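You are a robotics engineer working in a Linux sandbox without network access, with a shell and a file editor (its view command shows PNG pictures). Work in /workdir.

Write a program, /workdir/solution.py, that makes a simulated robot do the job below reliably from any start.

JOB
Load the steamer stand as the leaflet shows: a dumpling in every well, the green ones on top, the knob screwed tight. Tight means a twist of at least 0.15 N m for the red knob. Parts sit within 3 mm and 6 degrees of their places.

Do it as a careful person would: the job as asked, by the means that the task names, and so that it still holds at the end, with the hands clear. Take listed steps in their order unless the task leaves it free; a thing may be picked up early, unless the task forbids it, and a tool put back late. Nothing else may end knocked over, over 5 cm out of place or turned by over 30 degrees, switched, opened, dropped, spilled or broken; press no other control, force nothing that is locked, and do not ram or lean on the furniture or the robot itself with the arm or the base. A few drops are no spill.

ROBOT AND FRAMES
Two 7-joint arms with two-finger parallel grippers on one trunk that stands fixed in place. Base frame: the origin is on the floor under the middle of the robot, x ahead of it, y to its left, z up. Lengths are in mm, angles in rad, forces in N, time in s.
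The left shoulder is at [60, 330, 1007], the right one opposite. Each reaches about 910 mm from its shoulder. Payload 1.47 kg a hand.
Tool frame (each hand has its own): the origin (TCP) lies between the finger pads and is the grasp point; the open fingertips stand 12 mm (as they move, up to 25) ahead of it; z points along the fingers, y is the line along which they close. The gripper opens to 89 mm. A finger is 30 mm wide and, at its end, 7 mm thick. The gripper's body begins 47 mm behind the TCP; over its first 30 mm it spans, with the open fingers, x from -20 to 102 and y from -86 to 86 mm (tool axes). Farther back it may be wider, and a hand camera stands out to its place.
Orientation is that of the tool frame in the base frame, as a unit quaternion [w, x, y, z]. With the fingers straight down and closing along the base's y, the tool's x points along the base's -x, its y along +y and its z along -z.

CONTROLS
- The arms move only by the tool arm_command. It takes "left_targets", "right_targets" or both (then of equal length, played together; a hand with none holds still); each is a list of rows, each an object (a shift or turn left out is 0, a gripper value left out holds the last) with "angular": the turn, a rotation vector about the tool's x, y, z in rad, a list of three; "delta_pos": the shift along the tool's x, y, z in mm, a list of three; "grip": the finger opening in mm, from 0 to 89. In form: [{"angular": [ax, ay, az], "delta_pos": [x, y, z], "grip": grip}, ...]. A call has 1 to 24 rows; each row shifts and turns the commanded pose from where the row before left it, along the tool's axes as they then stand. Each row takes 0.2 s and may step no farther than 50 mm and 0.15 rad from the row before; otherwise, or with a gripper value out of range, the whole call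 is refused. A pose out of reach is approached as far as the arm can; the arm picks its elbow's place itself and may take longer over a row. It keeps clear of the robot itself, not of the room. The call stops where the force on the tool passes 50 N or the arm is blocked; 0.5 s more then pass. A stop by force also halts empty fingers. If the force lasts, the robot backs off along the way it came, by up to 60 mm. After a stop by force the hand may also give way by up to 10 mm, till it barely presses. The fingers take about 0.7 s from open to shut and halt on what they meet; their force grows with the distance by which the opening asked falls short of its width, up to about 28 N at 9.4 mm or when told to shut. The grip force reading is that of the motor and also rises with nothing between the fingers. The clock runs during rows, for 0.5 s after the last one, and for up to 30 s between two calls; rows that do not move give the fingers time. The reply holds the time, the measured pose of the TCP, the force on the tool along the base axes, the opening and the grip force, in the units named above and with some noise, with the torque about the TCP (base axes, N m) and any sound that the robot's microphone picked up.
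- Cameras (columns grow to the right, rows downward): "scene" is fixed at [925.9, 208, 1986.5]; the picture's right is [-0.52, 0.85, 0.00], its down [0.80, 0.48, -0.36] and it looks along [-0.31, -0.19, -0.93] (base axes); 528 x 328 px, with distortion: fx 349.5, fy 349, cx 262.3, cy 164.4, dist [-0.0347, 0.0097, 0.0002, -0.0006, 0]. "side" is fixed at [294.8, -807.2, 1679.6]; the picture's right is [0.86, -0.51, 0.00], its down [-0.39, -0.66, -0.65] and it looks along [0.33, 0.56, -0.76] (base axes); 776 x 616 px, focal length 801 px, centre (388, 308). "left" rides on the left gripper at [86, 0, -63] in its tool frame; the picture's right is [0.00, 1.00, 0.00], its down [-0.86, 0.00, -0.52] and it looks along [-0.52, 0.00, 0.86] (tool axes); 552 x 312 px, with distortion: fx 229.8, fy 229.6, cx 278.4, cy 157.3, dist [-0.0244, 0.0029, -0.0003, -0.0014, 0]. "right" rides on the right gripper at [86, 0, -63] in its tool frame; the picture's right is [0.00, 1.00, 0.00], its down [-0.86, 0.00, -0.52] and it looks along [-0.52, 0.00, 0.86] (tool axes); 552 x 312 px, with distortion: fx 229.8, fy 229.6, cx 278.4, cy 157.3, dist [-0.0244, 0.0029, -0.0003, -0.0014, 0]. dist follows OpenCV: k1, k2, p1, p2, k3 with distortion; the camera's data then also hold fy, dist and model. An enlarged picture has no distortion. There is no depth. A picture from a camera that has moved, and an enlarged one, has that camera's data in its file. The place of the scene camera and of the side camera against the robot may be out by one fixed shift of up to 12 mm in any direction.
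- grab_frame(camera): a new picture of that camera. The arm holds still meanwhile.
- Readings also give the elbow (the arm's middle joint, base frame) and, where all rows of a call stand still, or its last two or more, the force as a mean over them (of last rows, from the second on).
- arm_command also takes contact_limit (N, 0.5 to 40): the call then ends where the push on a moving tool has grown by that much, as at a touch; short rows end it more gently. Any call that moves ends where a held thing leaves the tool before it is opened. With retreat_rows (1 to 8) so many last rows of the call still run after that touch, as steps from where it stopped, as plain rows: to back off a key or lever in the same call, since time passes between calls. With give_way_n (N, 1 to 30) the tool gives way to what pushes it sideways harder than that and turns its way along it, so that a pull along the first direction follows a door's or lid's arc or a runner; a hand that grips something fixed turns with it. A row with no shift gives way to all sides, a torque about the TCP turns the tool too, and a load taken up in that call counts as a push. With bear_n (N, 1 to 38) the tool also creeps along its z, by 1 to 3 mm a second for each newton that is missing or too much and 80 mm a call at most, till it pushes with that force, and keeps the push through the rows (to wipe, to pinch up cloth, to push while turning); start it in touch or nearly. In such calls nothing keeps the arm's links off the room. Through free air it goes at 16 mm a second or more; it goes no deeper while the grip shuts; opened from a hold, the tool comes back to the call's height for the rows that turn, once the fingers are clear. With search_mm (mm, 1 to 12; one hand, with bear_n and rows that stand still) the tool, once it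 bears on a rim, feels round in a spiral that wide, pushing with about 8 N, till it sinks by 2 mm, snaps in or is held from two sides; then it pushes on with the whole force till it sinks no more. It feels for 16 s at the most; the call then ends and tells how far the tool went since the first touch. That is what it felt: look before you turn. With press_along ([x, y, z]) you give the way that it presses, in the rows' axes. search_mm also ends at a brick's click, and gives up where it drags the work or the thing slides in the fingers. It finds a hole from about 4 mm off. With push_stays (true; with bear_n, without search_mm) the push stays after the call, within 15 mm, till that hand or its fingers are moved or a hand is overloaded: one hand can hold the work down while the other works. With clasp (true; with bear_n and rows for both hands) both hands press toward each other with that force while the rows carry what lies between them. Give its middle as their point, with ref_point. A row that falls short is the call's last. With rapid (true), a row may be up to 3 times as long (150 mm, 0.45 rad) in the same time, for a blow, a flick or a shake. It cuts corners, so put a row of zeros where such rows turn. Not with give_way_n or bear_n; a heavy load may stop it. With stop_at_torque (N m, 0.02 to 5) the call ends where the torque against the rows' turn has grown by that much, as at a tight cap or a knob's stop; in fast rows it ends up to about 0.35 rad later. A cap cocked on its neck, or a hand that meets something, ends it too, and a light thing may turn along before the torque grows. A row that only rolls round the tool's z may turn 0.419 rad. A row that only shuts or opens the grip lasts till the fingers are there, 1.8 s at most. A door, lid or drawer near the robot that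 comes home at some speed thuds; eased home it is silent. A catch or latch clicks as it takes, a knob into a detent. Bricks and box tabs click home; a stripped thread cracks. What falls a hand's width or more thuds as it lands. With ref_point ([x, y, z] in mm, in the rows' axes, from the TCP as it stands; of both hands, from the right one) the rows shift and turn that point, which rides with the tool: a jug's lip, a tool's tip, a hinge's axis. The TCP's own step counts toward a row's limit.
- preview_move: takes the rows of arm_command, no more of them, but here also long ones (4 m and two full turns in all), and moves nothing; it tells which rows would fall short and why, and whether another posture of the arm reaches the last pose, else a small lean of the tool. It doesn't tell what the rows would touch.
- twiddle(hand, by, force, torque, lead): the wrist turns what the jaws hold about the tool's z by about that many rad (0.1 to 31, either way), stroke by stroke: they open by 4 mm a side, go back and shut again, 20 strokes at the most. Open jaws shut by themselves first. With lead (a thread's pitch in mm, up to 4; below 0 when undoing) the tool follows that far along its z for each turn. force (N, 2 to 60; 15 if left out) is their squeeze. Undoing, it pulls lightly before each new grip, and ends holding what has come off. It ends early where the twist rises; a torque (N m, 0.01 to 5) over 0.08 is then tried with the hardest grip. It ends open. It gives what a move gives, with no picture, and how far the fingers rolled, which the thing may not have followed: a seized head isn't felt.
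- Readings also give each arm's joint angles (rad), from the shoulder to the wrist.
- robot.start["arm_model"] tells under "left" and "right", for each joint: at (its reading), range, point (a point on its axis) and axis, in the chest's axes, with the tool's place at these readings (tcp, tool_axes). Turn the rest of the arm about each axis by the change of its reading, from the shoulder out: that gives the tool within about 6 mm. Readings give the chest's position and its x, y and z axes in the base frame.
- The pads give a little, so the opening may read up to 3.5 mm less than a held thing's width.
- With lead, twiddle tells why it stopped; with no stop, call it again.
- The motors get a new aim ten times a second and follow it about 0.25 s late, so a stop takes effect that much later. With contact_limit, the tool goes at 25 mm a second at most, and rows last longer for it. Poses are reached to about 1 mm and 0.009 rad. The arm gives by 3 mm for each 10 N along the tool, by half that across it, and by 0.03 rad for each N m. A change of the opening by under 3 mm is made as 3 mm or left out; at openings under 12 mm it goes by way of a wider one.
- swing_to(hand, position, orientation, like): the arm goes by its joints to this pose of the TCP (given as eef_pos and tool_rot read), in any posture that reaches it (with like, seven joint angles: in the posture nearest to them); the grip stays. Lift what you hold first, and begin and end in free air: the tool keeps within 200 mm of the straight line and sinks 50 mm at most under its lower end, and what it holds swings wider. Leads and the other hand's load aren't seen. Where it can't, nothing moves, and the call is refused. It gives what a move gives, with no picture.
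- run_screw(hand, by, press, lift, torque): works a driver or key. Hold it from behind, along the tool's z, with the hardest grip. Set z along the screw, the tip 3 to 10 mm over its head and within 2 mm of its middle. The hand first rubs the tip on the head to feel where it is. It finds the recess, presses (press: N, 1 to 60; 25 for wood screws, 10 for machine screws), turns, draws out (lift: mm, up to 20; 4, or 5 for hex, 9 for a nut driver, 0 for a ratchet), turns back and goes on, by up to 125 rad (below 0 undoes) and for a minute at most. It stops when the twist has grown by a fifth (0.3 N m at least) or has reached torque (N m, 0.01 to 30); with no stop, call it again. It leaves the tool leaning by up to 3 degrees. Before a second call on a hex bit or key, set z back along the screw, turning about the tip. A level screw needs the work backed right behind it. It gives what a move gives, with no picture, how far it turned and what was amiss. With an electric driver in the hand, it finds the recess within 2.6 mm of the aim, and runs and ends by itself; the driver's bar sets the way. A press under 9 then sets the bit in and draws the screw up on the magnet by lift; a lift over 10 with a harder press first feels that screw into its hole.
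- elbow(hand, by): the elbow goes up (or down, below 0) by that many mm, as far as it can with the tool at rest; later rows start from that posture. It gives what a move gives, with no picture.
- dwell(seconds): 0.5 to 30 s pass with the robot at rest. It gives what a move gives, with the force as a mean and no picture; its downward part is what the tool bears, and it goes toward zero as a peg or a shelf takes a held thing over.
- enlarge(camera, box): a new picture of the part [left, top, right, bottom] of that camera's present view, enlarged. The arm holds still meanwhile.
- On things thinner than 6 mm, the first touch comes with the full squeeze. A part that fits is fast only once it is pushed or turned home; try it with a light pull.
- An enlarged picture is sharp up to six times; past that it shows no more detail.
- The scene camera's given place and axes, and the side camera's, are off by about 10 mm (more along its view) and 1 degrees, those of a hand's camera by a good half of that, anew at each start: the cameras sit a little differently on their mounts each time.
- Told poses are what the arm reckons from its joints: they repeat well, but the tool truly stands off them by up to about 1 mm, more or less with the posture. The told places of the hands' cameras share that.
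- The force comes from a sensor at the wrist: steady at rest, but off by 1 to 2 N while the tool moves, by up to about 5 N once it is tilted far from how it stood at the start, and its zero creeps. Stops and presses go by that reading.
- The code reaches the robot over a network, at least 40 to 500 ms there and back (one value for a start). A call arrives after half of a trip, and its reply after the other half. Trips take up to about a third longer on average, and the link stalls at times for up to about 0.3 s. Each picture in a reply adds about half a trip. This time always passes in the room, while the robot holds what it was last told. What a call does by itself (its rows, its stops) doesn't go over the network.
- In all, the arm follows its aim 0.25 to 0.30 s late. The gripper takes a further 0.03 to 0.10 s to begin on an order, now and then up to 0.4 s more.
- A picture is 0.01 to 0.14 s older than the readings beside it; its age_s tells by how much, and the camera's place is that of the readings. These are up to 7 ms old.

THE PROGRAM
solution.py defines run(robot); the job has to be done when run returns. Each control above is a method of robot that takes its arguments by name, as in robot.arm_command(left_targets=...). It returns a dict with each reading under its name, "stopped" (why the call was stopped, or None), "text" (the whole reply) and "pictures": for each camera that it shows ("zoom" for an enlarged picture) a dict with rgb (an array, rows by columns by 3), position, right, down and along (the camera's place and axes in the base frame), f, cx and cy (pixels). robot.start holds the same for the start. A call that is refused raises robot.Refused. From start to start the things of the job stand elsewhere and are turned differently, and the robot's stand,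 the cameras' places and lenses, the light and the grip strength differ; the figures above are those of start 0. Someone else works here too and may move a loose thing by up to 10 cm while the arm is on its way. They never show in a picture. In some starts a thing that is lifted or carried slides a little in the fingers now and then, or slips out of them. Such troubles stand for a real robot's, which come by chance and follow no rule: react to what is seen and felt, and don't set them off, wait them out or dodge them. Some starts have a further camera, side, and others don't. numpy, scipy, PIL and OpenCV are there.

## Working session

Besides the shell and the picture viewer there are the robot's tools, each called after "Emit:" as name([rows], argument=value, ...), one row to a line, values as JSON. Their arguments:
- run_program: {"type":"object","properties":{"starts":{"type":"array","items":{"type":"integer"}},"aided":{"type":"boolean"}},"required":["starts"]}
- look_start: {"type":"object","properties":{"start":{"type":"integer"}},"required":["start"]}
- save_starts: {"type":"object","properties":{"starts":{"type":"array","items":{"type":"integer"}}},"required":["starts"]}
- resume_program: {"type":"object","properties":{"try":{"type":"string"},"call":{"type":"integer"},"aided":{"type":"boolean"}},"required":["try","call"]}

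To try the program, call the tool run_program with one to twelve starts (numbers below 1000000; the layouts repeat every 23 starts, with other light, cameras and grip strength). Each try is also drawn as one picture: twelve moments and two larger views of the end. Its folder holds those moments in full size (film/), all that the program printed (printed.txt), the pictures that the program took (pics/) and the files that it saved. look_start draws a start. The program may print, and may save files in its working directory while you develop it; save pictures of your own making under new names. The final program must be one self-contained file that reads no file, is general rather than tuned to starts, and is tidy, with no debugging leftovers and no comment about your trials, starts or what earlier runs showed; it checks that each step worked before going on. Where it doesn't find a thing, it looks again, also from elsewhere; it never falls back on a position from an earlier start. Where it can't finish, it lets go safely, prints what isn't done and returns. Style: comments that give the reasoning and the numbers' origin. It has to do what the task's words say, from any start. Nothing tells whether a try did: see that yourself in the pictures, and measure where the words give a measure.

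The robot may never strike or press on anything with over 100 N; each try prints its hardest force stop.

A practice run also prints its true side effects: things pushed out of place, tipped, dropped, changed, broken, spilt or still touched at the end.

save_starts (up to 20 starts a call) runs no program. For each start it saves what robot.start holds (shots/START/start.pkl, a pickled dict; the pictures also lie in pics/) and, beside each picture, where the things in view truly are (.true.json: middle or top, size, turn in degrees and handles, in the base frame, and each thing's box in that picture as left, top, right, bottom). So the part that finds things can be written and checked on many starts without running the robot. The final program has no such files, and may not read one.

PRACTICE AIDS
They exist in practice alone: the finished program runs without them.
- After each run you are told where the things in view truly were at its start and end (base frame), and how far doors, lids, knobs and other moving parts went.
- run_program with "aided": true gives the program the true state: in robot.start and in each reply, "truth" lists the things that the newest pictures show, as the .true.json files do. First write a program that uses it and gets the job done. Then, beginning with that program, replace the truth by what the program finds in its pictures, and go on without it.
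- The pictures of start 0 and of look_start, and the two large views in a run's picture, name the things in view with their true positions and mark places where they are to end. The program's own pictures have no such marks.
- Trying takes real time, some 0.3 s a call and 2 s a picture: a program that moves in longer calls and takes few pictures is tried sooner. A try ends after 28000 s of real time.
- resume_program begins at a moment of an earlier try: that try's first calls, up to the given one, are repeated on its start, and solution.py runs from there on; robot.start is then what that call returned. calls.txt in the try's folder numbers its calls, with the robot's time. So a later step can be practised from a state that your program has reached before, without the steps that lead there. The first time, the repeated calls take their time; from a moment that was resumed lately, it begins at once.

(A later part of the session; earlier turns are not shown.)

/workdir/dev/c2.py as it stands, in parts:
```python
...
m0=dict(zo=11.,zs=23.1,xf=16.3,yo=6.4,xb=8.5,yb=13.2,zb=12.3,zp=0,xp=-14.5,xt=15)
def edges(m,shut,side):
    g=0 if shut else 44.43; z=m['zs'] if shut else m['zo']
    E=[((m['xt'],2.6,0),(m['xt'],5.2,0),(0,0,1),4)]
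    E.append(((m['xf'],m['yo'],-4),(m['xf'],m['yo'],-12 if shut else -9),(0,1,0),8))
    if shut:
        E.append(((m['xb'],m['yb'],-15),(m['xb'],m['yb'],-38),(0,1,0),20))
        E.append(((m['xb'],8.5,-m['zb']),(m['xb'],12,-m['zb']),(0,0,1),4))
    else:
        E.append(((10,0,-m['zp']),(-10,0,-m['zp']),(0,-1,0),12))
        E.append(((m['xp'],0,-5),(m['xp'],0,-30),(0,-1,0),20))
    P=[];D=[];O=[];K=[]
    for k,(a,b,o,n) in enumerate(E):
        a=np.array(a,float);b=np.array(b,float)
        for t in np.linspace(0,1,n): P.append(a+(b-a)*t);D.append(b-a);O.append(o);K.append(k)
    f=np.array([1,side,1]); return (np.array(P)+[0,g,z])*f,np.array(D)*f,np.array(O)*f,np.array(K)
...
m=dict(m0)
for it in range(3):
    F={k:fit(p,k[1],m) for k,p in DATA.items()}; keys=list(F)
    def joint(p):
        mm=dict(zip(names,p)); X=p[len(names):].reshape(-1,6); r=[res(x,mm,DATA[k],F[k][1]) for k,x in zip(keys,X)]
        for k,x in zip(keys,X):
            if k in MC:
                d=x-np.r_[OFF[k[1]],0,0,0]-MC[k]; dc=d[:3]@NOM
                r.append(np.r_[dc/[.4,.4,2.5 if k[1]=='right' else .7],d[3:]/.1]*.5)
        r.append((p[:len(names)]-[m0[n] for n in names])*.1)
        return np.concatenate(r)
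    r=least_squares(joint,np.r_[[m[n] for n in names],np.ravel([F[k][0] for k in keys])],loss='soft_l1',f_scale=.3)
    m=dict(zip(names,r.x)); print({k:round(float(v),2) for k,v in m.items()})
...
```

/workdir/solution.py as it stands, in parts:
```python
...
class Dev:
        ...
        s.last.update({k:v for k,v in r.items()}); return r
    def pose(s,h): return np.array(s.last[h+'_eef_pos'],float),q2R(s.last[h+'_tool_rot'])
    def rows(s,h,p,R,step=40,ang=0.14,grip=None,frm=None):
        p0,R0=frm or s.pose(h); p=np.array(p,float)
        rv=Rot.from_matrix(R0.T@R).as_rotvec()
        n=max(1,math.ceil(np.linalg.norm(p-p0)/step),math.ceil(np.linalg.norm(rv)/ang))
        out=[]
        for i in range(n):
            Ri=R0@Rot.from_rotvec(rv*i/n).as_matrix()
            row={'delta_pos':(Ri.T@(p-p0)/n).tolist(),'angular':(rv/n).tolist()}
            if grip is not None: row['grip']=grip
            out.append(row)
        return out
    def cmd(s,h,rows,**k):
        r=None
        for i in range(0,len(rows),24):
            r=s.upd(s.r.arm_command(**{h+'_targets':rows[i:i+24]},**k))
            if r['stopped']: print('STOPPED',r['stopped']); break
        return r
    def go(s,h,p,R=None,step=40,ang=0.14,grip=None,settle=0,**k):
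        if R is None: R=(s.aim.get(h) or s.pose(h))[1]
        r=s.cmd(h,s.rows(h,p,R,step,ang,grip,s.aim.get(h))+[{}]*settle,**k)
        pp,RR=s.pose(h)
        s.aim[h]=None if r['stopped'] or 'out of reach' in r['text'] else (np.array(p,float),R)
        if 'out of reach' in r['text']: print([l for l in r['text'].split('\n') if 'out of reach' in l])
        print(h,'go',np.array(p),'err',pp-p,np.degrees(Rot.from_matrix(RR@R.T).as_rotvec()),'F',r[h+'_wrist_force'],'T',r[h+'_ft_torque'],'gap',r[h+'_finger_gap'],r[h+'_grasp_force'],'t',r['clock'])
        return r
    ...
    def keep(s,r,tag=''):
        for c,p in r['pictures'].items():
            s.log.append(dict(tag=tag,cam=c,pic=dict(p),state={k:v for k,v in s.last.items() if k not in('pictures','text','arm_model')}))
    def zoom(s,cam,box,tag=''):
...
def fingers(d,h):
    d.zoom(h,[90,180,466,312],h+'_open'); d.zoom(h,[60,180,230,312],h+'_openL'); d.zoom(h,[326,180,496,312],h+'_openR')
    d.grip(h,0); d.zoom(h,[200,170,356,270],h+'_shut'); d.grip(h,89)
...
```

View /workdir/tmp/m2.png

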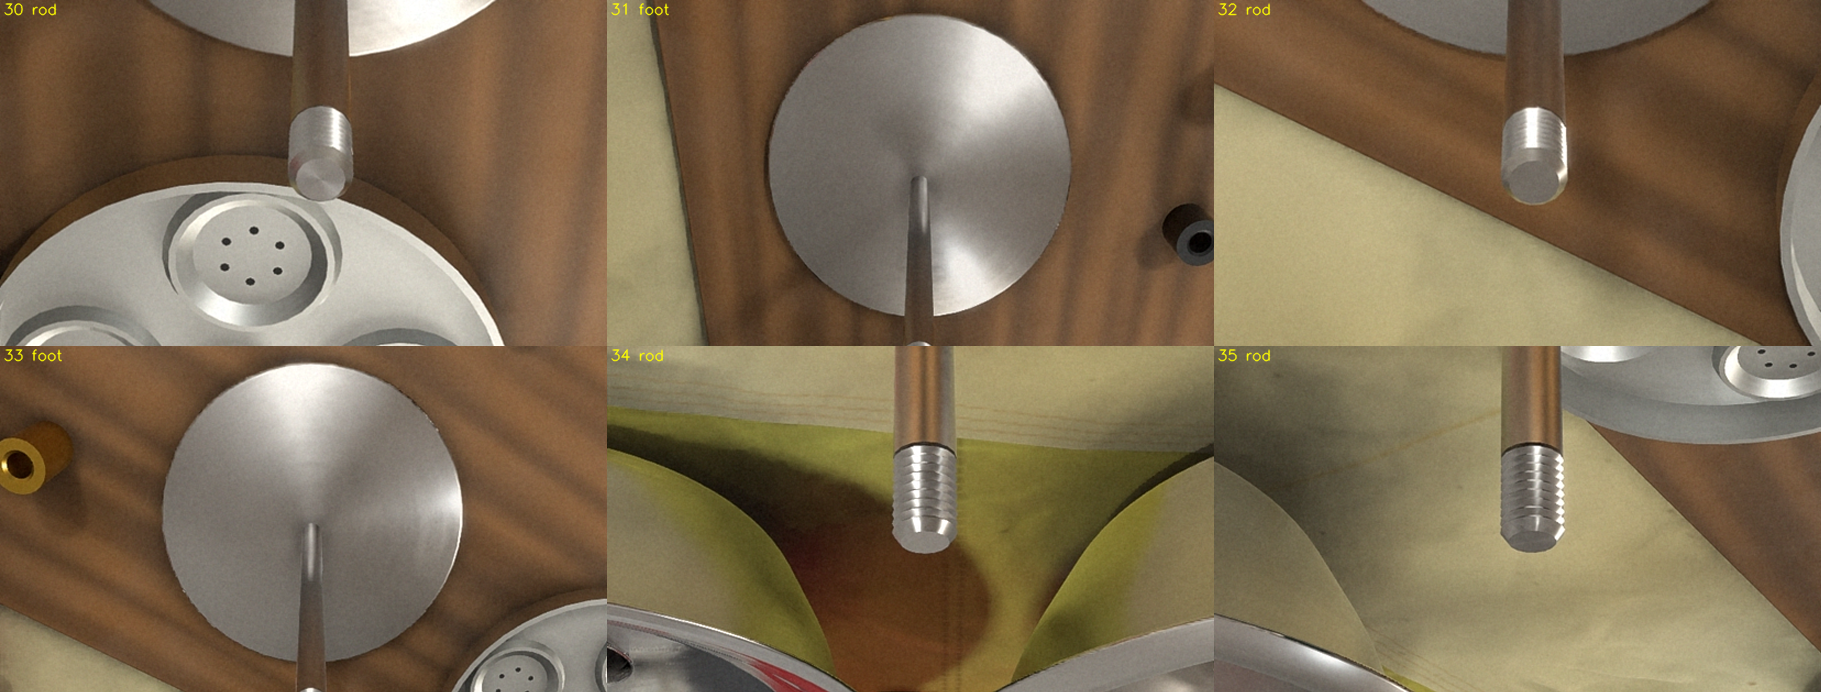

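View /workdir/tmp/m3.png

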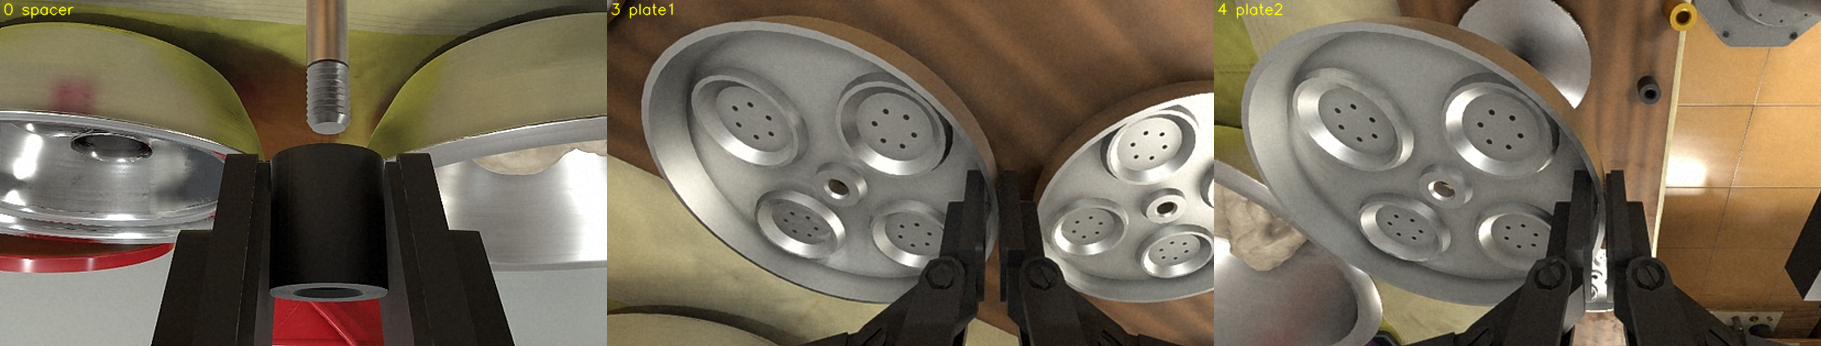

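View /workdir/tmp/m1.png

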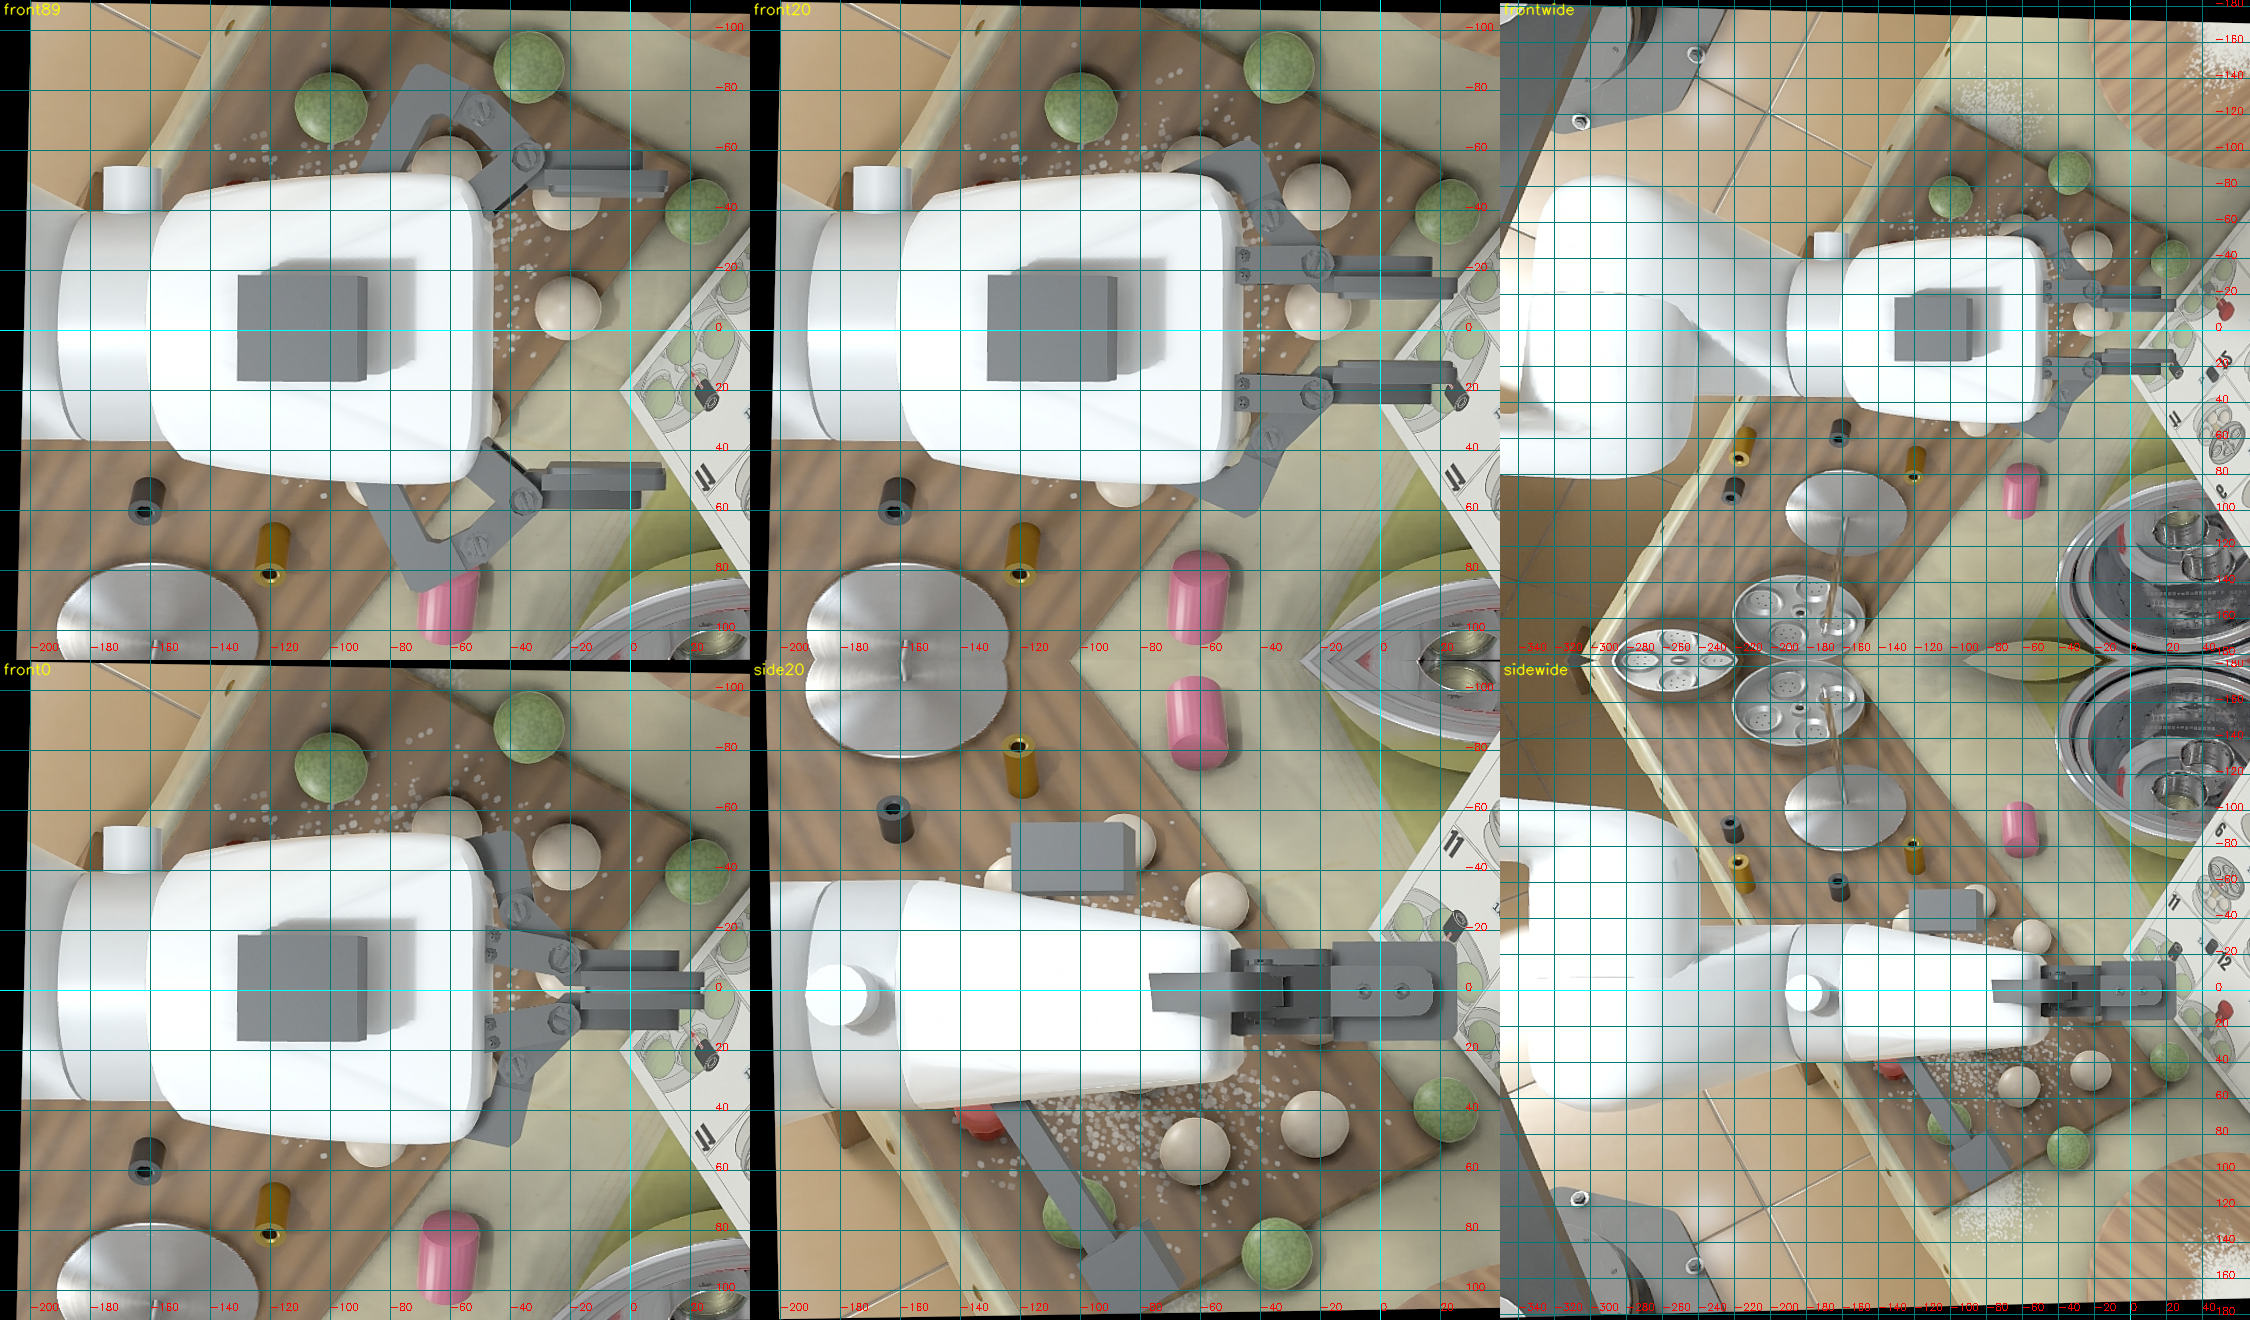

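```bash
cd /workdir && ls runs/013_start0/pics | head -20; cat runs/013_start0/pics/$(ls runs/013_start0/pics | grep json | sed -n 9p); head -12 runs/013_start0/calls.txt | cut -c1-200; grep " go " runs/012_start0/printed.txt | cut -c1-150 | head -40; df -h /workdir | tail -1; python3 - <<'E'
import pickle,numpy as np
L=pickle.load(open(f'runs/013_start2/log.pkl','rb'))
for i in (0,3,4,5,11,13,15): print(L[i]['state']['right_joint angles'],L[i]['state']['right_elbow'],L[i]['state']['right_eef_pos'])
for i in (17,20,21,22,28,30,32): print(L[i]['state']['left_joint angles'],L[i]['state']['left_elbow'],L[i]['state']['left_eef_pos'])
E
```

```text
000_left.json
000_left.png
000_right.json
000_right.png
000_scene.json
000_scene.png
000_side.json
000_side.png
003_zoom.json
003_zoom.png
006_zoom.json
006_zoom.png
008_zoom.json
008_zoom.png
010_zoom.json
010_zoom.png
013_zoom.json
013_zoom.png
015_zoom.json
015_zoom.png
{"position": [675.7, -160.8, 898.1], "right": [0.6419, -0.7668, -0.0015], "down": [-0.4904, -0.412, 0.7679], "along": [-0.5895, -0.4922, -0.6406], "f": 629.1, "cx": 276.5, "cy": 157.9, "age_s": 0.027}1 2.0 s arm_command
2 4.0 s arm_command
3 4.0 s enlarge
4 5.8 s arm_command
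5 5.8 s enlarge
6 7.6 s arm_command
7 7.7 s enlarge
8 10.5 s arm_command
9 10.5 s enlarge
10 13.3 s arm_command
11 13.4 s enlarge
12 16.1 s arm_command
left go [ 450  350 1000] err [-0.3  0.2 -0.3] [-0.11  0.11 -0.11] F [-0.4, -0.7, 0.4] T [0.11, -0.06, 0.02] gap 88.8 0.1 t 2.2
right go [ 512.83  -64.   1012.58] err [-0.03  0.4   0.32] [0.19 0.01 0.17] F [0.0, -1.0, 0.5] T [0.1, 0.05, 0.12] gap 34.4 0.0 t 4.0
right go [512.83 -64.   829.58] err [ 0.47 -0.5  -0.08] [ 0.  -0.1  0. ] F [-0.7, -0.9, 0.4] T [0.11, -0.02, 0.12] gap 34.4 0.1 t 5.6
right go [512.83 -64.   799.58] err [ 0.07 -0.4  -0.88] [-0.03  0.01  0.11] F [-0.4, -0.7, 0.4] T [0.09, 0.01, 0.11] gap 34.4 0.1 t 6.7
right go [512.83 -64.   990.58] err [-0.43  0.9   0.82] [-0.14  0.12  0.08] F [-0.3, -1.0, 0.0] T [0.12, 0.0, 0.12] gap 20.0 28.2 t 10.7
right go [569.83  40.   973.58] err [ 1.47  0.2  -1.08] [ 0.02 -0.1  -0.47] F [-0.4, -0.9, 0.1] T [0.1, 0.01, 0.11] gap 20.0 27.8 t 12.0
right go [569.83  40.   973.58] err [-0.03 -0.6   0.72] [ 0.  -0.1  0. ] F [-0.4, -0.7, 0.1] T [0.08, -0.01, 0.1] gap 20.0 28.5 t 12.8
right go [569.83  40.   945.58] err [-0.73  0.   -0.78] [ 0.  -0.1  0. ] F [-0.3, -0.8, 0.4] T [0.1, 0.03, 0.11] gap 20.0 27.1 t 16.2
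right go [569.83  40.   801.58] err [-0.93  0.8   9.42] [ 0.  -0.1  0. ] F [0.0, -0.5, 0.7] T [0.04, 0.08, 0.08] gap 20.0 27.6 t 23.6
right go [542.06  40.46 853.16] err [-0.16 -0.76 -0.46] [ 0.11 -0.03  0.03] F [-0.6, -0.7, 0.2] T [0.07, -0.03, 0.09] gap 28.0 0.0 t 26.8
right go [ 542.06   40.46 1042.06] err [-0.46 -0.46  0.74] [ 0.    0.03 -0.  ] F [-0.3, -0.5, 0.0] T [0.04, 0.0, 0.07] gap 28.0 0.1 t 28.3
right go [ 480 -150 1000] err [ 0.1  0.  -1.3] [ 0.14 -0.03 -0.08] F [-0.3, -0.8, 0.4] T [0.09, 0.03, 0.1] gap 28.0 0.2 t 30.3
left go [ 553.72  259.16 1024.6 ] err [ 0.58 -0.26  0.  ] [ 0.36  0.01 -0.01] F [0.2, -0.3, -0.3] T [0.05, 0.01, -0.01] gap 13.6 0.0 t 32.0
left go [553.72 259.16 824.6 ] err [ 0.18 -0.86  0.9 ] [-0.36 -0.01 -0.12] F [0.2, -0.4, 0.5] T [0.02, 0.03, 0.0] gap 13.6 0.1 t 33.8
left go [553.72 259.16 798.3 ] err [-0.92  0.04 -0.5 ] [-0.4   0.1  -0.12] F [0.0, -0.1, -0.3] T [0.02, 0.01, 0.0] gap 13.6 0.0 t 35.2
left go [553.72 259.16 824.6 ] err [-0.72 -0.26 -0.9 ] [0.57 0.45 0.35] F [-0.2, -0.1, -1.4] T [0.1, 0.05, 0.0] gap 6.1 27.5 t 38.5
left go [553.72 259.16 989.6 ] err [-0.32  1.54 -0.1 ] [-0.29  0.14 -0.12] F [-0.1, 0.1, -1.3] T [0.06, 0.04, 0.0] gap 6.1 27.4 t 41.4
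left go [506.   40.  989.6] err [ 0.9 -0.6  0.2] [-0.08 -0.08  0.08] F [0.0, -0.1, -1.0] T [0.03, 0.09, 0.0] gap 6.1 27.2 t 43.4
left go [506.   40.  972.6] err [ 0.4 -0.4  1. ] [-0.16 -0.32  0.  ] F [-0.1, -0.2, 0.7] T [0.01, -0.02, 0.0] gap 6.1 27.0 t 44.1
left go [506.   40.  944.6] err [-0.7 -0.7 26.7] [-0.   -0.16  0.16] F [-0.6, 0.3, 0.4] T [0.0, -0.03, 0.02] gap 6.1 27.3 t 46.4
left go [506.   40.  822.3] err [  0.1   0.7 146.4] [ 0.08 -0.57  0.16] F [2.5, 0.5, -1.4] T [0.06, 0.01, 0.05] gap 6.1 27.6 t 48.5
left go [505.6  39.7 993.6] err [-0.2  0.4  0.4] [ 0.   -0.16  0.  ] F [0.1, -0.1, -0.1] T [0.02, 0.03, 0.0] gap 12.0 0.0 t 51.9
left go [ 485.6   39.7 1000. ] err [ 0.3  0.2 -0.5] [ 0.   -0.   -0.16] F [0.4, 0.4, 0.1] T [-0.05, 0.07, 0.01] gap 12.0 0.0 t 52.6
left go [ 450  350 1000] err [0.  0.1 1.4] [-0.16  0.16  0.16] F [0.1, 0.1, 0.1] T [-0.01, 0.01, 0.0] gap 12.0 0.0 t 55.0
right go [ 485.24 -151.   1018.36] err [-0.04 -0.2  -1.06] [-0.21 -0.06 -0.15] F [-0.2, -0.4, 0.2] T [0.05, 0.0, 0.04] gap 48.0 0.1 t 56.0
right go [ 485.24 -151.    828.36] err [ 0.16 -0.1   1.74] [0.3  0.05 0.28] F [-0.4, -0.3, 0.2] T [0.04, -0.03, 0.05] gap 48.0 0.1 t 57.8
right go [ 485.24 -151.    799.36] err [-0.34  0.4  -0.76] [-0.21 -0.19 -0.15] F [-0.4, -0.7, -0.1] T [0.09, -0.04, 0.06] gap 48.0 0.0 t 59.1
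right go [ 485.24 -151.    998.36] err [ 0.36 -0.9  -0.66] [ 0.24  0.17 -0.08] F [-0.5, -0.2, -0.1] T [0.01, -0.05, 0.02] gap 34.7 1.5 t 61.7
right go [546.35  71.65 998.36] err [-0.05 -0.25 -0.26] [ 0.02  0.05 -0.14] F [-0.1, -0.3, 1.5] T [0.09, 0.05, 0.04] gap 34.7 1.7 t 63.5
right go [546.35  71.65 847.36] err [0.65 0.55 0.84] [ 0.01 -0.18  0.15] F [0.3, -0.8, 0.6] T [0.15, 0.09, 0.04] gap 34.7 1.7 t 64.9
right go [546.35  71.65 831.86] err [-0.85  0.85  0.44] [ 0.06 -0.07  0.14] F [-0.5, 0.4, 1.0] T [0.13, 0.06, 0.05] gap 34.4 1.6 t 67.4
right go [546.35  71.65 998.36] err [-0.45 -0.05  0.44] [-0.11  0.12  0.1 ] F [-0.2, -0.6, 0.9] T [0.11, 0.01, 0.04] gap 44.5 0.0 t 71.2
right go [ 498.38 -149.33 1018.36] err [-0.08  0.93 -1.06] [ 0.15 -0.34 -0.24] F [-0.1, -0.5, 0.7] T [0.08, 0.04, 0.04] gap 44.5 0.1 t 73.8
right go [ 557.24 -146.   1018.36] err [-0.44 -0.6  -0.56] [-0.1   0.05 -0.13] F [-0.4, -0.3, -0.1] T [0.04, -0.04, 0.05] gap 48.3 0.1 t 75.8
right go [ 557.24 -146.    828.36] err [ 0.26 -0.6  -0.76] [-0.1   0.05 -0.13] F [-0.1, -0.7, -0.3] T [0.09, 0.0, 0.06] gap 48.3 0.1 t 77.4
right go [ 557.24 -146.    799.36] err [-0.64  0.9   0.64] [-0.07 -0.06  0.45] F [-0.3, -0.8, 0.0] T [0.11, -0.03, 0.06] gap 48.3 0.1 t 78.7
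right go [ 557.24 -146.    998.36] err [-0.24 -0.8   0.14] [ 0.13 -0.3  -0.1 ] F [-0.2, -0.2, -0.1] T [0.02, 0.0, 0.04] gap 34.7 1.5 t 82.0
right go [ 560.62 -145.33  998.36] err [ 0.38 -0.07 -0.66] [-0.09  0.18  0.05] F [0.3, 0.1, -0.3] T [-0.02, 0.04, -0.02] gap 34.7 1.7 t 86.7
right go [546.35   8.35 998.36] err [ 0.85 -0.75  0.84] [ 0.17  0.02 -0.21] F [-0.2, -0.1, -0.3] T [-0.02, -0.02, 0.0] gap 34.7 2.1 t 91.3
right go [546.35   8.35 847.36] err [-0.25  0.15  0.04] [ 0.17  0.02 -0.21] F [0.1, -0.1, -0.8] T [0.02, 0.0, 0.02] gap 34.7 1.9 t 92.7
/dev/vda        252G  1.8G   80G   3% /
[1.508, -0.572, -1.265, 2.159, -0.578, 1.236, -2.634] [101.0, -478.1, 1262.0] [488.5, -310.0, 962.9]
[1.215, 0.328, -1.189, 2.063, 0.37, 0.983, -2.084] [144.9, -241.0, 1278.0] [546.2, -279.1, 902.2]
[0.942, 0.916, -1.133, 1.513, 0.576, 1.454, -0.946] [243.0, -158.8, 1167.9] [597.0, -276.9, 865.2]
[1.824, 0.524, -1.637, 2.555, 1.426, 0.36, -0.988] [75.1, -177.9, 1262.1] [516.6, -310.2, 870.7]
[1.681, 0.473, -2.025, 2.241, 0.892, 0.745, -0.84] [93.9, -213.2, 1277.8] [568.8, -430.2, 1020.6]
[1.953, 0.817, -1.859, 2.18, 0.976, 0.826, -0.333] [30.9, -123.1, 1219.1] [568.7, -179.5, 1020.9]
[2.018, 1.114, -1.651, 1.843, 0.969, 0.853, 0.225] [-6.0, -72.2, 1140.0] [534.2, 70.7, 1012.1]
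[1.187, -0.522, -0.972, 2.29, -0.457, 1.203, -2.684] [54.9, 458.0, 1275.9] [447.6, 302.5, 970.9]
[1.101, -0.007, -0.969, 2.215, -0.007, 0.927, -1.782] [111.0, 324.9, 1300.2] [505.4, 271.4, 911.0]
[0.99, 0.651, -0.991, 1.728, 0.342, 1.318, -0.799] [206.8, 187.0, 1223.1] [556.2, 269.1, 874.0]
[2.473, 0.323, -2.197, 2.751, 1.031, 0.112, -0.681] [35.9, 257.1, 1295.1] [475.3, 303.1, 878.9]
[2.054, 0.101, -2.499, 2.161, 0.494, 0.616, -0.773] [93.9, 326.0, 1303.0] [568.5, 530.8, 1020.5]
[2.234, 0.398, -2.173, 2.316, 0.518, 0.557, -0.26] [41.0, 235.0, 1288.9] [568.5, 279.8, 1020.5]
[1.939, 0.571, -1.518, 1.957, 0.454, 0.693, 0.291] [51.0, 161.3, 1252.1] [569.3, 29.7, 1020.5]
```

```bash
cd /workdir && python3 - <<'E'
import re
s=open('dev/c2.py').read()
s=s.replace("r.append((p[:len(names)]-[m0[n] for n in names])*.1)","r.append((p[:len(names)]-[m0[n] for n in names])*np.array([.05]*9+[50]))")
s=s.replace("d[3:]/.1]*.5)","d[3:]/.1]*.3)").replace("return np.concatenate(r)\n    r=least_squares(joint,","return np.concatenate([np.tanh(r[i]/.5)*.2 for i in range(8)]+r[8:])\n    r=least_squares(joint,").replace("for k in keys])],loss='soft_l1',f_scale=.3)","for k in keys])])")
s=s.replace("        E.append(((m['xb'],8.5,-m['zb']),(m['xb'],12,-m['zb']),(0,0,1),4))\n","")
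s=s.replace("range(3):\n    F","range(2):\n    F")
open('dev/c2.py','w').write(s)
E
python3 dev/c2.py | grep -v '^     '
```

```text
{'zo': 10.97, 'zs': 23.15, 'xf': 17.4, 'yo': 5.95, 'xb': 9.09, 'yb': 12.86, 'zb': 12.3, 'zp': 0.01, 'xp': -14.5, 'xt': 15.0}
{'zo': 10.97, 'zs': 23.15, 'xf': 17.41, 'yo': 5.94, 'xb': 9.11, 'yb': 12.85, 'zb': 12.3, 'zp': 0.03, 'xp': -14.49, 'xt': 15.0}
(0, 'right') [-4.93 -2.16  0.97  0.59  0.18  0.67] mad 0.11 143 diff [ 0.2  -0.38  1.02 -0.04 -0.16  0.22]
(0, 'left') [ 3.98  0.87 -9.8   0.58  0.11  0.62] mad 0.07 136 diff [-0.03  0.46 -0.12 -0.07  0.    0.02]
(2, 'right') [4.78 0.58 2.88 0.57 0.8  0.45] mad 0.11 106 diff [ 0.01  0.36 -0.18  0.03  0.14  0.09]
(2, 'left') [-3.99 -2.51  3.04  0.46  0.16  0.11] mad 0.08 121 diff [ 0.08  0.27 -0.04 -0.02  0.18 -0.01]
(7, 'right') [ 2.88 -2.52 -0.31 -0.32 -0.22 -0.04] mad 0.1 141 diff [-0.18  0.05  0.47  0.07  0.02 -0.06]
(7, 'left') [-3.69  1.13 -0.06 -0.07  0.39 -0.12] mad 0.16 132 diff [-0.1  -0.08 -0.07 -0.05 -0.04  0.03]
(10, 'right') [ 0.28 -3.98 -6.48 -0.32  0.04  0.59] mad 0.11 147 diff 
(10, 'left') [ 0.58  2.87  0.83 -0.2  -0.16 -0.66] mad 0.08 127 diff [-0.37  0.28  0.71 -0.14  0.13 -0.03]
```

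```bash
mkdir -p /workdir/src && cd /workdir && cat > src/a_basics.py <<'E'
"""Load the steamer stand as the leaflet shows and screw its knob tight.

Leaflet: short spacer, plate, 4 wheat dumplings, long spacer, plate, 4 wheat dumplings, long spacer,
plate, 4 green dumplings, short spacer, knob.  The tiers stand well above well.

Everything is found with the two hand cameras.  Lengths are in mm and in the base frame unless a name
or a comment says otherwise.
"""
import math
from dataclasses import dataclass, field

import cv2
import numpy as np
from scipy import ndimage
from scipy.optimize import least_squares
from scipy.spatial import cKDTree
from scipy.spatial.transform import Rotation
import pickle, time, traceback  #DBG
np.set_printoptions(precision=2, suppress=True, linewidth=200)  #DBG
LOG = []  #DBG
def dbg(*a): print(*a)  #DBG

# ----------------------------------------------------------------------------------------------
# Sizes, measured by triangulation in enlarged hand-camera pictures
# ----------------------------------------------------------------------------------------------
CLOTH_Z = 759.0        # the table's top
BOARD_Z = 769.0        # the long wooden board on it
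FOOT_R, FOOT_TOP = 64.0, BOARD_Z + 12.0      # the stand's foot
ROD_R, ROD_TOP = 4.0, BOARD_Z + 169.0        # its rod, threaded at the top

UP = np.array([0.0, 0.0, 1.0])
DOWN = np.diag([-1.0, 1.0, -1.0])            # fingers straight down, camera towards -x


class Trouble(Exception):
    """A step went wrong in a way that a fresh look and another attempt may mend."""


def turn(axis, degrees):
    """Rotation matrix (or a stack of them) about an axis."""
    return Rotation.from_rotvec(np.multiply.outer(np.radians(degrees), np.asarray(axis, float))).as_matrix()


def unit(v):
    v = np.asarray(v, float)
    return v / np.maximum(np.linalg.norm(v, axis=-1, keepdims=True), 1e-9)


def heading(degrees):
    a = np.radians(degrees)
    return np.stack([np.cos(a), np.sin(a), np.zeros_like(a)], -1)


def bearing(v):
    return np.degrees(np.arctan2(v[..., 1], v[..., 0]))


def wrap(degrees, period=360.0):
    return (degrees + period / 2) % period - period / 2


def tilt_of(axis):
    return np.degrees(np.arccos(np.clip(np.asarray(axis)[..., 2], -1, 1)))


def swing(axis):
    """The shortest rotation that takes the vertical to this axis."""
    axis = np.asarray(axis, float)
    pivot = unit(np.cross(UP, axis) + [1e-7, 0, 0])
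    return Rotation.from_rotvec(pivot * np.radians(tilt_of(axis))[..., None]).as_matrix()


def attitude(yaw, pitch=0.0):
    """Tool orientation.  The camera stands towards yaw + 180; with pitch > 0 its side goes down."""
    return turn(UP, yaw) @ DOWN @ turn((0, -1, 0), pitch)


def apply(R, v):
    """R @ v for stacks of matrices and vectors."""
    return (R @ np.asarray(v, float)[..., None])[..., 0]


def ring(radius, count, start=0.0):
    return radius * heading(start + np.arange(count) * 360.0 / count)


E
cat > src/b_arm.py <<'E'
# ----------------------------------------------------------------------------------------------
# The gripper's shape (tool frame) and the arms' motion
# ----------------------------------------------------------------------------------------------
def fingertip(gap):
    """Tool z of the fingertips: they swing on 55 mm links, from 25 at the most to 12 when wide open."""
    return math.sqrt(55.0 ** 2 - (gap / 2 - 9.3) ** 2) - 30.0


def finger_boxes(gap):
    """Both fingers with their links, as rows of x, y and z limits."""
    y, z = gap / 2, fingertip(gap)
    one = [(-16, 16, y, y + 6.5, z - 41, z),           # pad and blade
           (-9, 9, y + 6.5, y + 14, z - 50, z - 8),    # backing
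           (-14, 14, y, y + 19, z - 70, z - 39),       # knuckle
           (-8, 8, y, y + 35, -80, z - 50),            # outer link
           (-8, 8, y, y + 52, -85, z - 60)]
    return np.array(one + [(a, b, -d, -c, e, f) for a, b, c, d, e, f in one], float)


BODY_BOXES = np.array([(-23, 23, -53, 53, -77, -47), (-31, 31, -53, 53, -110, -77),
                       (-39, 39, -55, 50, -200, -110), (-48, 48, -48, 48, -300, -190),
                       (-57, -33, -19, 19, -125, -82),                                   # counterweight
                       (76, 104, -22, 22, -100, -63), (90, 114, -22, 22, -102, -75),     # camera
                       (38, 80, -9, 9, -132, -95)], float)                               # its bracket


class Arm:
    """One arm.  Rows shift the commanded pose, so that pose is tracked here in p and R."""

    # From arm_model: joint 6 lies 247 mm behind the TCP and 76 mm aside, at most 649 mm from the shoulder.
    WRIST_BACK, WRIST_ASIDE, STRETCH = 247.0, 76.0, 649.0

    def __init__(self, robot, name):
        self.robot, self.name = robot, name
        self.side = 1 if name == "left" else -1
        self.shoulder = np.array(robot.start["chest position"]) + robot.start["arm_model"][name]["point"][0]
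        self.read(robot.start)
        self.p, self.R = self.at, self.at_R
        self.opening = 89.0
        self.camera = Camera(self)

    def read(self, reply):
        get = lambda key: reply[f"{self.name}_{key}"]
        w, x, y, z = get("tool_rot")
        self.at, self.at_R = np.array(get("eef_pos"), float), Rotation.from_quat([x, y, z, w]).as_matrix()
        self.force, self.torque = np.array(get("wrist_force"), float), np.array(get("ft_torque"), float)
        self.gap, self.squeeze = get("finger_gap"), get("grasp_force")
        self.joints, self.elbow = np.array(get("joint angles")), np.array(get("elbow"))
        self.clock = reply["clock"]  #DBG
        return reply

    # ---- what the arm can do ----
    def wrist(self, p, R):
        """Joint 6's place with the arm at its longest, for one pose or a stack of them."""
        z = R[..., 2]
        foot = p - self.WRIST_BACK * z
        to_shoulder = self.shoulder - foot
        return foot + self.WRIST_ASIDE * unit(to_shoulder - (to_shoulder * z).sum(-1, keepdims=True) * z)

    def slack(self, p, R):
        """How much of the arm's length is left over."""
        return self.STRETCH - np.linalg.norm(self.wrist(p, R) - self.shoulder, axis=-1)

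    def twist(self, p, R):
        """The tool's roll in degrees, 0..360.  Joint 7 ends at 0 and 360, where the camera faces the shoulder."""
        level = np.swapaxes(swing(-R[..., 2]), -1, -2) @ R
        return (bearing(-level[..., 0]) - bearing(p - self.shoulder)) % 360

    def roll_room(self, p, R):
        """Degrees left before joint 7's end, reckoned both from above and along the tool."""
        to_shoulder = apply(np.swapaxes(R, -1, -2), self.shoulder - p)
        return np.minimum(abs(wrap(self.twist(p, R))), abs(bearing(to_shoulder)))

    def present_twist(self):
        """The commanded twist, on the side of joint 7's end where the joint really is."""
        by_joint = 180 + self.side * math.degrees(self.joints[6])
        return by_joint + wrap(self.twist(self.p, self.R) - by_joint)

    def sweep(self, start, twist, p, R):
        """Poses from start (a pose with this twist) to p, R, rolling the way round that joint 7 allows."""
        p0, R0 = start
        lean0, lean1 = (Rotation.from_matrix(swing(-r[:, 2])).as_rotvec() for r in (R0, R))
        roll = self.twist(p, R) - twist
        count = math.ceil(max(np.linalg.norm(p - p0) / 22, abs(roll) / 4, np.linalg.norm(lean1 - lean0) / 0.07, 1))
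        t = np.arange(1, count + 1) / count
        ps = p0 + np.outer(t, p - p0)
        yaws = twist + roll * t + bearing(ps - self.shoulder)
        return ps, Rotation.from_rotvec(lean0 + np.outer(t, lean1 - lean0)).as_matrix() @ attitude(yaws)

    # ---- moving ----
    def send(self, rows, **options):
        """Play rows, 24 to a call.  Returns why they were cut short, or None."""
        for i in range(0, len(rows), 24):
            reply = self.read(self.robot.arm_command(**{self.name + "_targets": rows[i:i + 24]}, **options))
            if reply["stopped"] or "out of reach" in reply["text"]:
                dbg('   !!', self.name, reply["stopped"], [l for l in reply["text"].split('\n') if 'out of reach' in l], self.at, self.joints)  #DBG
                self.p, self.R = self.at, self.at_R
                return reply["stopped"] or "out of reach"
        return None

    def follow(self, ps, Rs, step=49.0, rest=0, grip=None, **options):
        """Run through these poses in rows of at most `step` mm and 0.149 rad, then `rest` still rows."""
        ps, Rs = np.array([self.p, *ps]), Rotation.from_matrix([self.R, *Rs])
        turns = (Rs[:-1].inv() * Rs[1:]).as_rotvec()
        cost = np.maximum(np.linalg.norm(np.diff(ps, axis=0), axis=1) / step, np.linalg.norm(turns, axis=1) / 0.149)
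        along = np.r_[0, np.cumsum(cost + 1e-9)]
        rows = []
        for t in np.linspace(0, along[-1], math.ceil(along[-1]) + 1)[1:]:
            i = min(np.searchsorted(along, t), len(cost)) - 1
            part = (t - along[i]) / (along[i + 1] - along[i])
            p, R = ps[i] + part * (ps[i + 1] - ps[i]), (Rs[i] * Rotation.from_rotvec(part * turns[i])).as_matrix()
            rows.append({"delta_pos": (self.R.T @ (p - self.p)).tolist(),
                         "angular": Rotation.from_matrix(self.R.T @ R).as_rotvec().tolist()})
            self.p, self.R = p, R
        if grip is not None:
            rows[0]["grip"] = self.opening = float(grip)
        return self.send(rows + [{}] * rest, **options)

    def line(self, p, R=None, **options):
        return self.follow([p], [self.R if R is None else R], **options)

    def grip(self, opening):
        self.opening = float(opening)
        return self.send([{"grip": self.opening}])


E
cat > src/c_camera.py <<'E'
# ----------------------------------------------------------------------------------------------
# Hand cameras
# ----------------------------------------------------------------------------------------------
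CAMERA_LEAN = 31.14    # degrees by which a hand camera looks towards its fingers
CAMERA_AXES = turn((0, -1, 0), CAMERA_LEAN) @ turn(UP, 90)      # right, down and along in the tool frame


class View:
    """An enlarged (hence undistorted) picture and the true pose of the camera that took it."""

    def __init__(self, picture, camera, gap):
        self.picture, self.camera, self.gap = picture, camera, gap
        self.rgb = cv2.GaussianBlur(picture["rgb"].astype(np.float32), (0, 0), 0.7)
        self.f = picture["f"]
        self.centre = np.array([picture["cx"], picture["cy"]]) - 0.5        # in array indices
        self.size = np.array(self.rgb.shape[1::-1])
        told = np.column_stack([picture["right"], picture["down"], picture["along"]])
        self.tool_R = Rotation.from_matrix(told @ CAMERA_AXES.T).as_matrix()
        self.tool_p = np.array(picture["position"]) - self.tool_R @ camera.told_place
        self.mount(camera.place, camera.axes)

    def mount(self, place, axes):
        self.C, self.A = self.tool_p + self.tool_R @ place, self.tool_R @ axes

    def project(self, points):
        d = (points - self.C) @ self.A
        return self.centre + self.f * d[..., :2] / np.maximum(d[..., 2:], 1.0)

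    def rays(self, uv):
        d = (np.asarray(uv, float) - self.centre) / self.f
        return np.concatenate([d, np.ones_like(d[..., :1])], -1) @ self.A.T

    def at_height(self, uv, z):
        d = self.rays(uv)
        return self.C + d * (z - self.C[2]) / np.minimum(d[..., 2:], -1e-3)

    def scale(self, point):
        """Pixels per mm at this point."""
        return self.f / np.maximum((point - self.C) @ self.A[:, 2], 1.0)

    def holds(self, uv, border=0.0):
        return ((uv >= border) & (uv <= self.size - 1 - border)).all(-1)


def sample(image, uv):
    """Bilinear values of an image at pixel places of any shape."""
    if image.ndim == 3:
        return np.stack([sample(image[..., i], uv) for i in range(image.shape[2])], -1)
    return ndimage.map_coordinates(image, [uv[..., 1], uv[..., 0]], order=1, mode="nearest")


def peak_place(values, places, width):
    """Sub-sample place of the highest peak in each row, from the peak's upper half."""
    top = values.argmax(-1)[..., None]
    weight = np.clip(values - 0.5 * values.max(-1, keepdims=True), 0, None)
    weight = weight * (abs(np.arange(values.shape[-1]) - top) <= width) + 1e-9
    return (weight * places).sum(-1) / weight.sum(-1)


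class Camera:
    """A hand camera.  It sits some 6 mm and 0.6 degrees off its told pose, far too much for threading
    a part onto the rod, so its true pose is worked out from the outlines of the fingers."""

    WIDTH, HEIGHT = 552, 312

    def __init__(self, arm):
        self.arm = arm
        self.lens = arm.robot.start["pictures"][arm.name]
        self.told_place = np.array([86.2, 0.0, -63.3])
        self.place, self.axes = self.told_place, CAMERA_AXES

    def shoot(self, box):
        box = np.clip(np.round(box), 0, [self.WIDTH, self.HEIGHT] * 2).astype(int).tolist()
        picture = self.arm.robot.enlarge(camera=self.arm.name, box=box)["pictures"]["zoom"]
        view = View(picture, self, self.arm.gap)
        view.n = sum(1 for e in LOG if e[0] == 'pic'); LOG.append(('pic', dict(hand=self.arm.name, gap=self.arm.gap, told=self.told_place, place=self.place, axes=self.axes, clock=self.arm.clock, joints=self.arm.joints, at=self.arm.at, aim=self.arm.p, by=traceback.extract_stack(limit=4)[0].name + '/' + traceback.extract_stack(limit=3)[0].name + '/' + traceback.extract_stack(limit=2)[0].name)))  #DBG
        return view

    def shoot_at(self, point, radius):
        """A picture of all within `radius` of a point."""
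        d = (self.arm.at_R.T @ (point - self.arm.at) - self.place) @ self.axes
        middle = np.array([self.lens["cx"], self.lens["cy"]]) + self.lens["f"] * d[:2] / d[2]
        half = np.clip(self.lens["f"] * radius * np.linalg.norm(d) / d[2] ** 2, 24, 155)
        middle = np.clip(middle, half, np.array([self.WIDTH, self.HEIGHT]) - half)
        return self.shoot(np.r_[middle - half, middle + half])

    def pose_for(self, point, distance, yaw, slant):
        """Tool pose that looks at a point from this far, `slant` degrees off the vertical."""
        R = attitude(yaw, np.asarray(slant) - CAMERA_LEAN)
        return point - distance * apply(R, self.axes[:, 2]) - apply(R, self.place), R

    @staticmethod
    def finger_edges(shut, side):
        """Points on one finger's outline (tool frame), the edges' directions and their outward sides."""
        edges = [((15, 2.6, 0), (15, 5.2, 0), (0, 0, 1), 5),                           # tip
                 ((17.4, 5.95, -4), (17.4, 5.95, -12 if shut else -9), (0, 1, 0), 8)]  # blade
        if shut:
            edges += [((9.1, 12.85, -15), (9.1, 12.85, -36), (0, 1, 0), 20)]           # backing
        else:
            edges += [((10, 0, 0), (-10, 0, 0), (0, -1, 0), 12),                       # pad's end
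                      ((-14.5, 0, -5), (-14.5, 0, -28), (0, -1, 0), 20)]               # pad's far side
        origin = np.array([0, 0, 23.15] if shut else [0, 44.43, 10.97])
        rows = [(origin + point, np.subtract(b, a), out) for a, b, out, n in edges for point in np.linspace(a, b, n)]
        return np.swapaxes(np.array(rows) * [1, side, 1], 0, 1)

    def calibrate(self):
        """Fit the camera's pose to the open and the shut fingers.  False if they don't stand out here."""
        arm = self.arm
        arm.grip(0)
        shut = self.shoot([200, 170, 356, 270])
        self.told_place = shut.tool_R.T @ (shut.picture["position"] - arm.at)
        arm.grip(89)
        views = [(shut, True, -1), (shut, True, 1),
                 (self.shoot([60, 180, 230, 312]), False, -1), (self.shoot([326, 180, 496, 312]), False, 1)]
        return self.fit_fingers(views)

    def fit_fingers(self, views):
        def pixels(view, points, x):
            d = (points - x[..., None, :3]) @ Rotation.from_rotvec(x.reshape(-1, 6)[0, 3:]).as_matrix() @ CAMERA_AXES
            return view.centre + view.f * d[..., :2] / d[..., 2:]

        def outline(view, edges, x):
            points, along, out = edges
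            uv = pixels(view, points, x)
            normal = unit((pixels(view, points + 0.01 * along, x) - uv)[:, ::-1] * [1, -1])
            return uv, normal * np.sign(((pixels(view, points + 0.1 * out, x) - uv) * normal).sum(1))[:, None]

        views = [(view, view.rgb.mean(2), self.finger_edges(shut, side)) for view, shut, side in views]
        # First the shift alone, on a 1 mm grid: the fingers are darker than whatever lies behind them.
        x = np.r_[self.told_place, 0, 0, 0]
        grid = x + np.pad(np.mgrid[-13:14, -13:14, -15:16].reshape(3, -1).T, ((0, 0), (0, 3)))
        score = 0
        for view, grey, edges in views:
            normal, uv, dim = outline(view, edges, x)[1][::2], pixels(view, edges[0][::2], grid), np.log(grey + 15)
            score = score + np.clip(sample(dim, uv + 6 * normal) - sample(dim, uv - 6 * normal), 0, 0.5).sum(1)
        x = grid[score.argmax()]
        # Then all six degrees of freedom, on edges sought ever closer to the model's.
        for reach in (12, 12, 8, 5, 4):
            found = []
            for view, grey, edges in views:
                uv, normal = outline(view, edges, x)
                t = np.arange(-reach, reach + 0.1, 0.25)
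                profile = sample(grey, uv[:, None] + t[:, None] * normal[:, None])
                rise = profile[:, 4:] - profile[:, :-4]
                offset = peak_place(rise / (profile[:, :-4] + 30) if reach > 5 else rise, t[2:-2], 9)
                good = (rise.max(1) > 4) & view.holds(uv, 8)
                found.append((view, edges[0][good], (uv + offset[:, None] * normal)[good], normal[good]))
            if min(len(points) for _, points, _, _ in found) < 12:
                return False
            fit = least_squares(lambda x: np.concatenate([((pixels(v, P, x) - uv) * n).sum(1) for v, P, uv, n in found]),
                                x, loss="soft_l1", f_scale=0.3, x_scale=[1, 1, 1, 0.01, 0.01, 0.01])
            x = fit.x
        self.place, self.axes = x[:3], Rotation.from_rotvec(x[3:]).as_matrix() @ CAMERA_AXES
        dbg('calib', self.arm.name, x[:3] - self.told_place, np.degrees(x[3:]), (abs(fit.fun) < 0.8).sum(), len(fit.fun), self.told_place)  #DBG
        return (abs(fit.fun) < 0.8).sum() >= 120        # of 156 points


E
cat > dev/e8.py <<'E'
def run(robot):
    t0=time.time()
    arms=[Arm(robot,'left'),Arm(robot,'right')]
    def go(a,p,R):
        a.follow(*a.sweep((a.p,a.R),a.present_twist(),p,R),rest=2); print(a.name,a.at-p,a.joints,a.elbow)
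    try:
        for a in arms: go(a,np.array([430,a.side*420,1030.]),attitude(a.side*120))
        for a in arms:
            done=False
            for x,ys in ((770,(500,300,100)),(610,(0,200,400,600)),(450,(100,300,500)[::-1])):
                for y in ys:
                    p,R=a.camera.pose_for(np.array([x,a.side*y,BOARD_Z]),340,180,0)
                    go(a,p,R)
                    if x==770 and y>200: print(a.camera.calibrate())
                    a.camera.shoot([140,40,416,196])
            go(a,np.array([430,a.side*420,1030.]),attitude(a.side*120))
    finally:
        pickle.dump(LOG,open('log.pkl','wb')); print('real',time.time()-t0)
E
cat src/a_basics.py src/b_arm.py src/c_camera.py dev/e8.py > solution.py; python3 -c "
import solution as s,numpy as np
print(s.CAMERA_AXES.round(3)); print(s.attitude(np.array([0,90.]),10).shape, s.swing(np.array([[0,0,1.],[1,0,0]])).round(2))"
```

```text
[[ 0.   -0.86 -0.52]
 [ 1.    0.    0.  ]
 [ 0.   -0.52  0.86]]
(2, 3, 3) [[[ 1.  0.  0.]
  [ 0.  1.  0.]
  [ 0.  0.  1.]]

 [[ 0.  0.  1.]
  [ 0.  1. -0.]
  [-1.  0. -0.]]]
```

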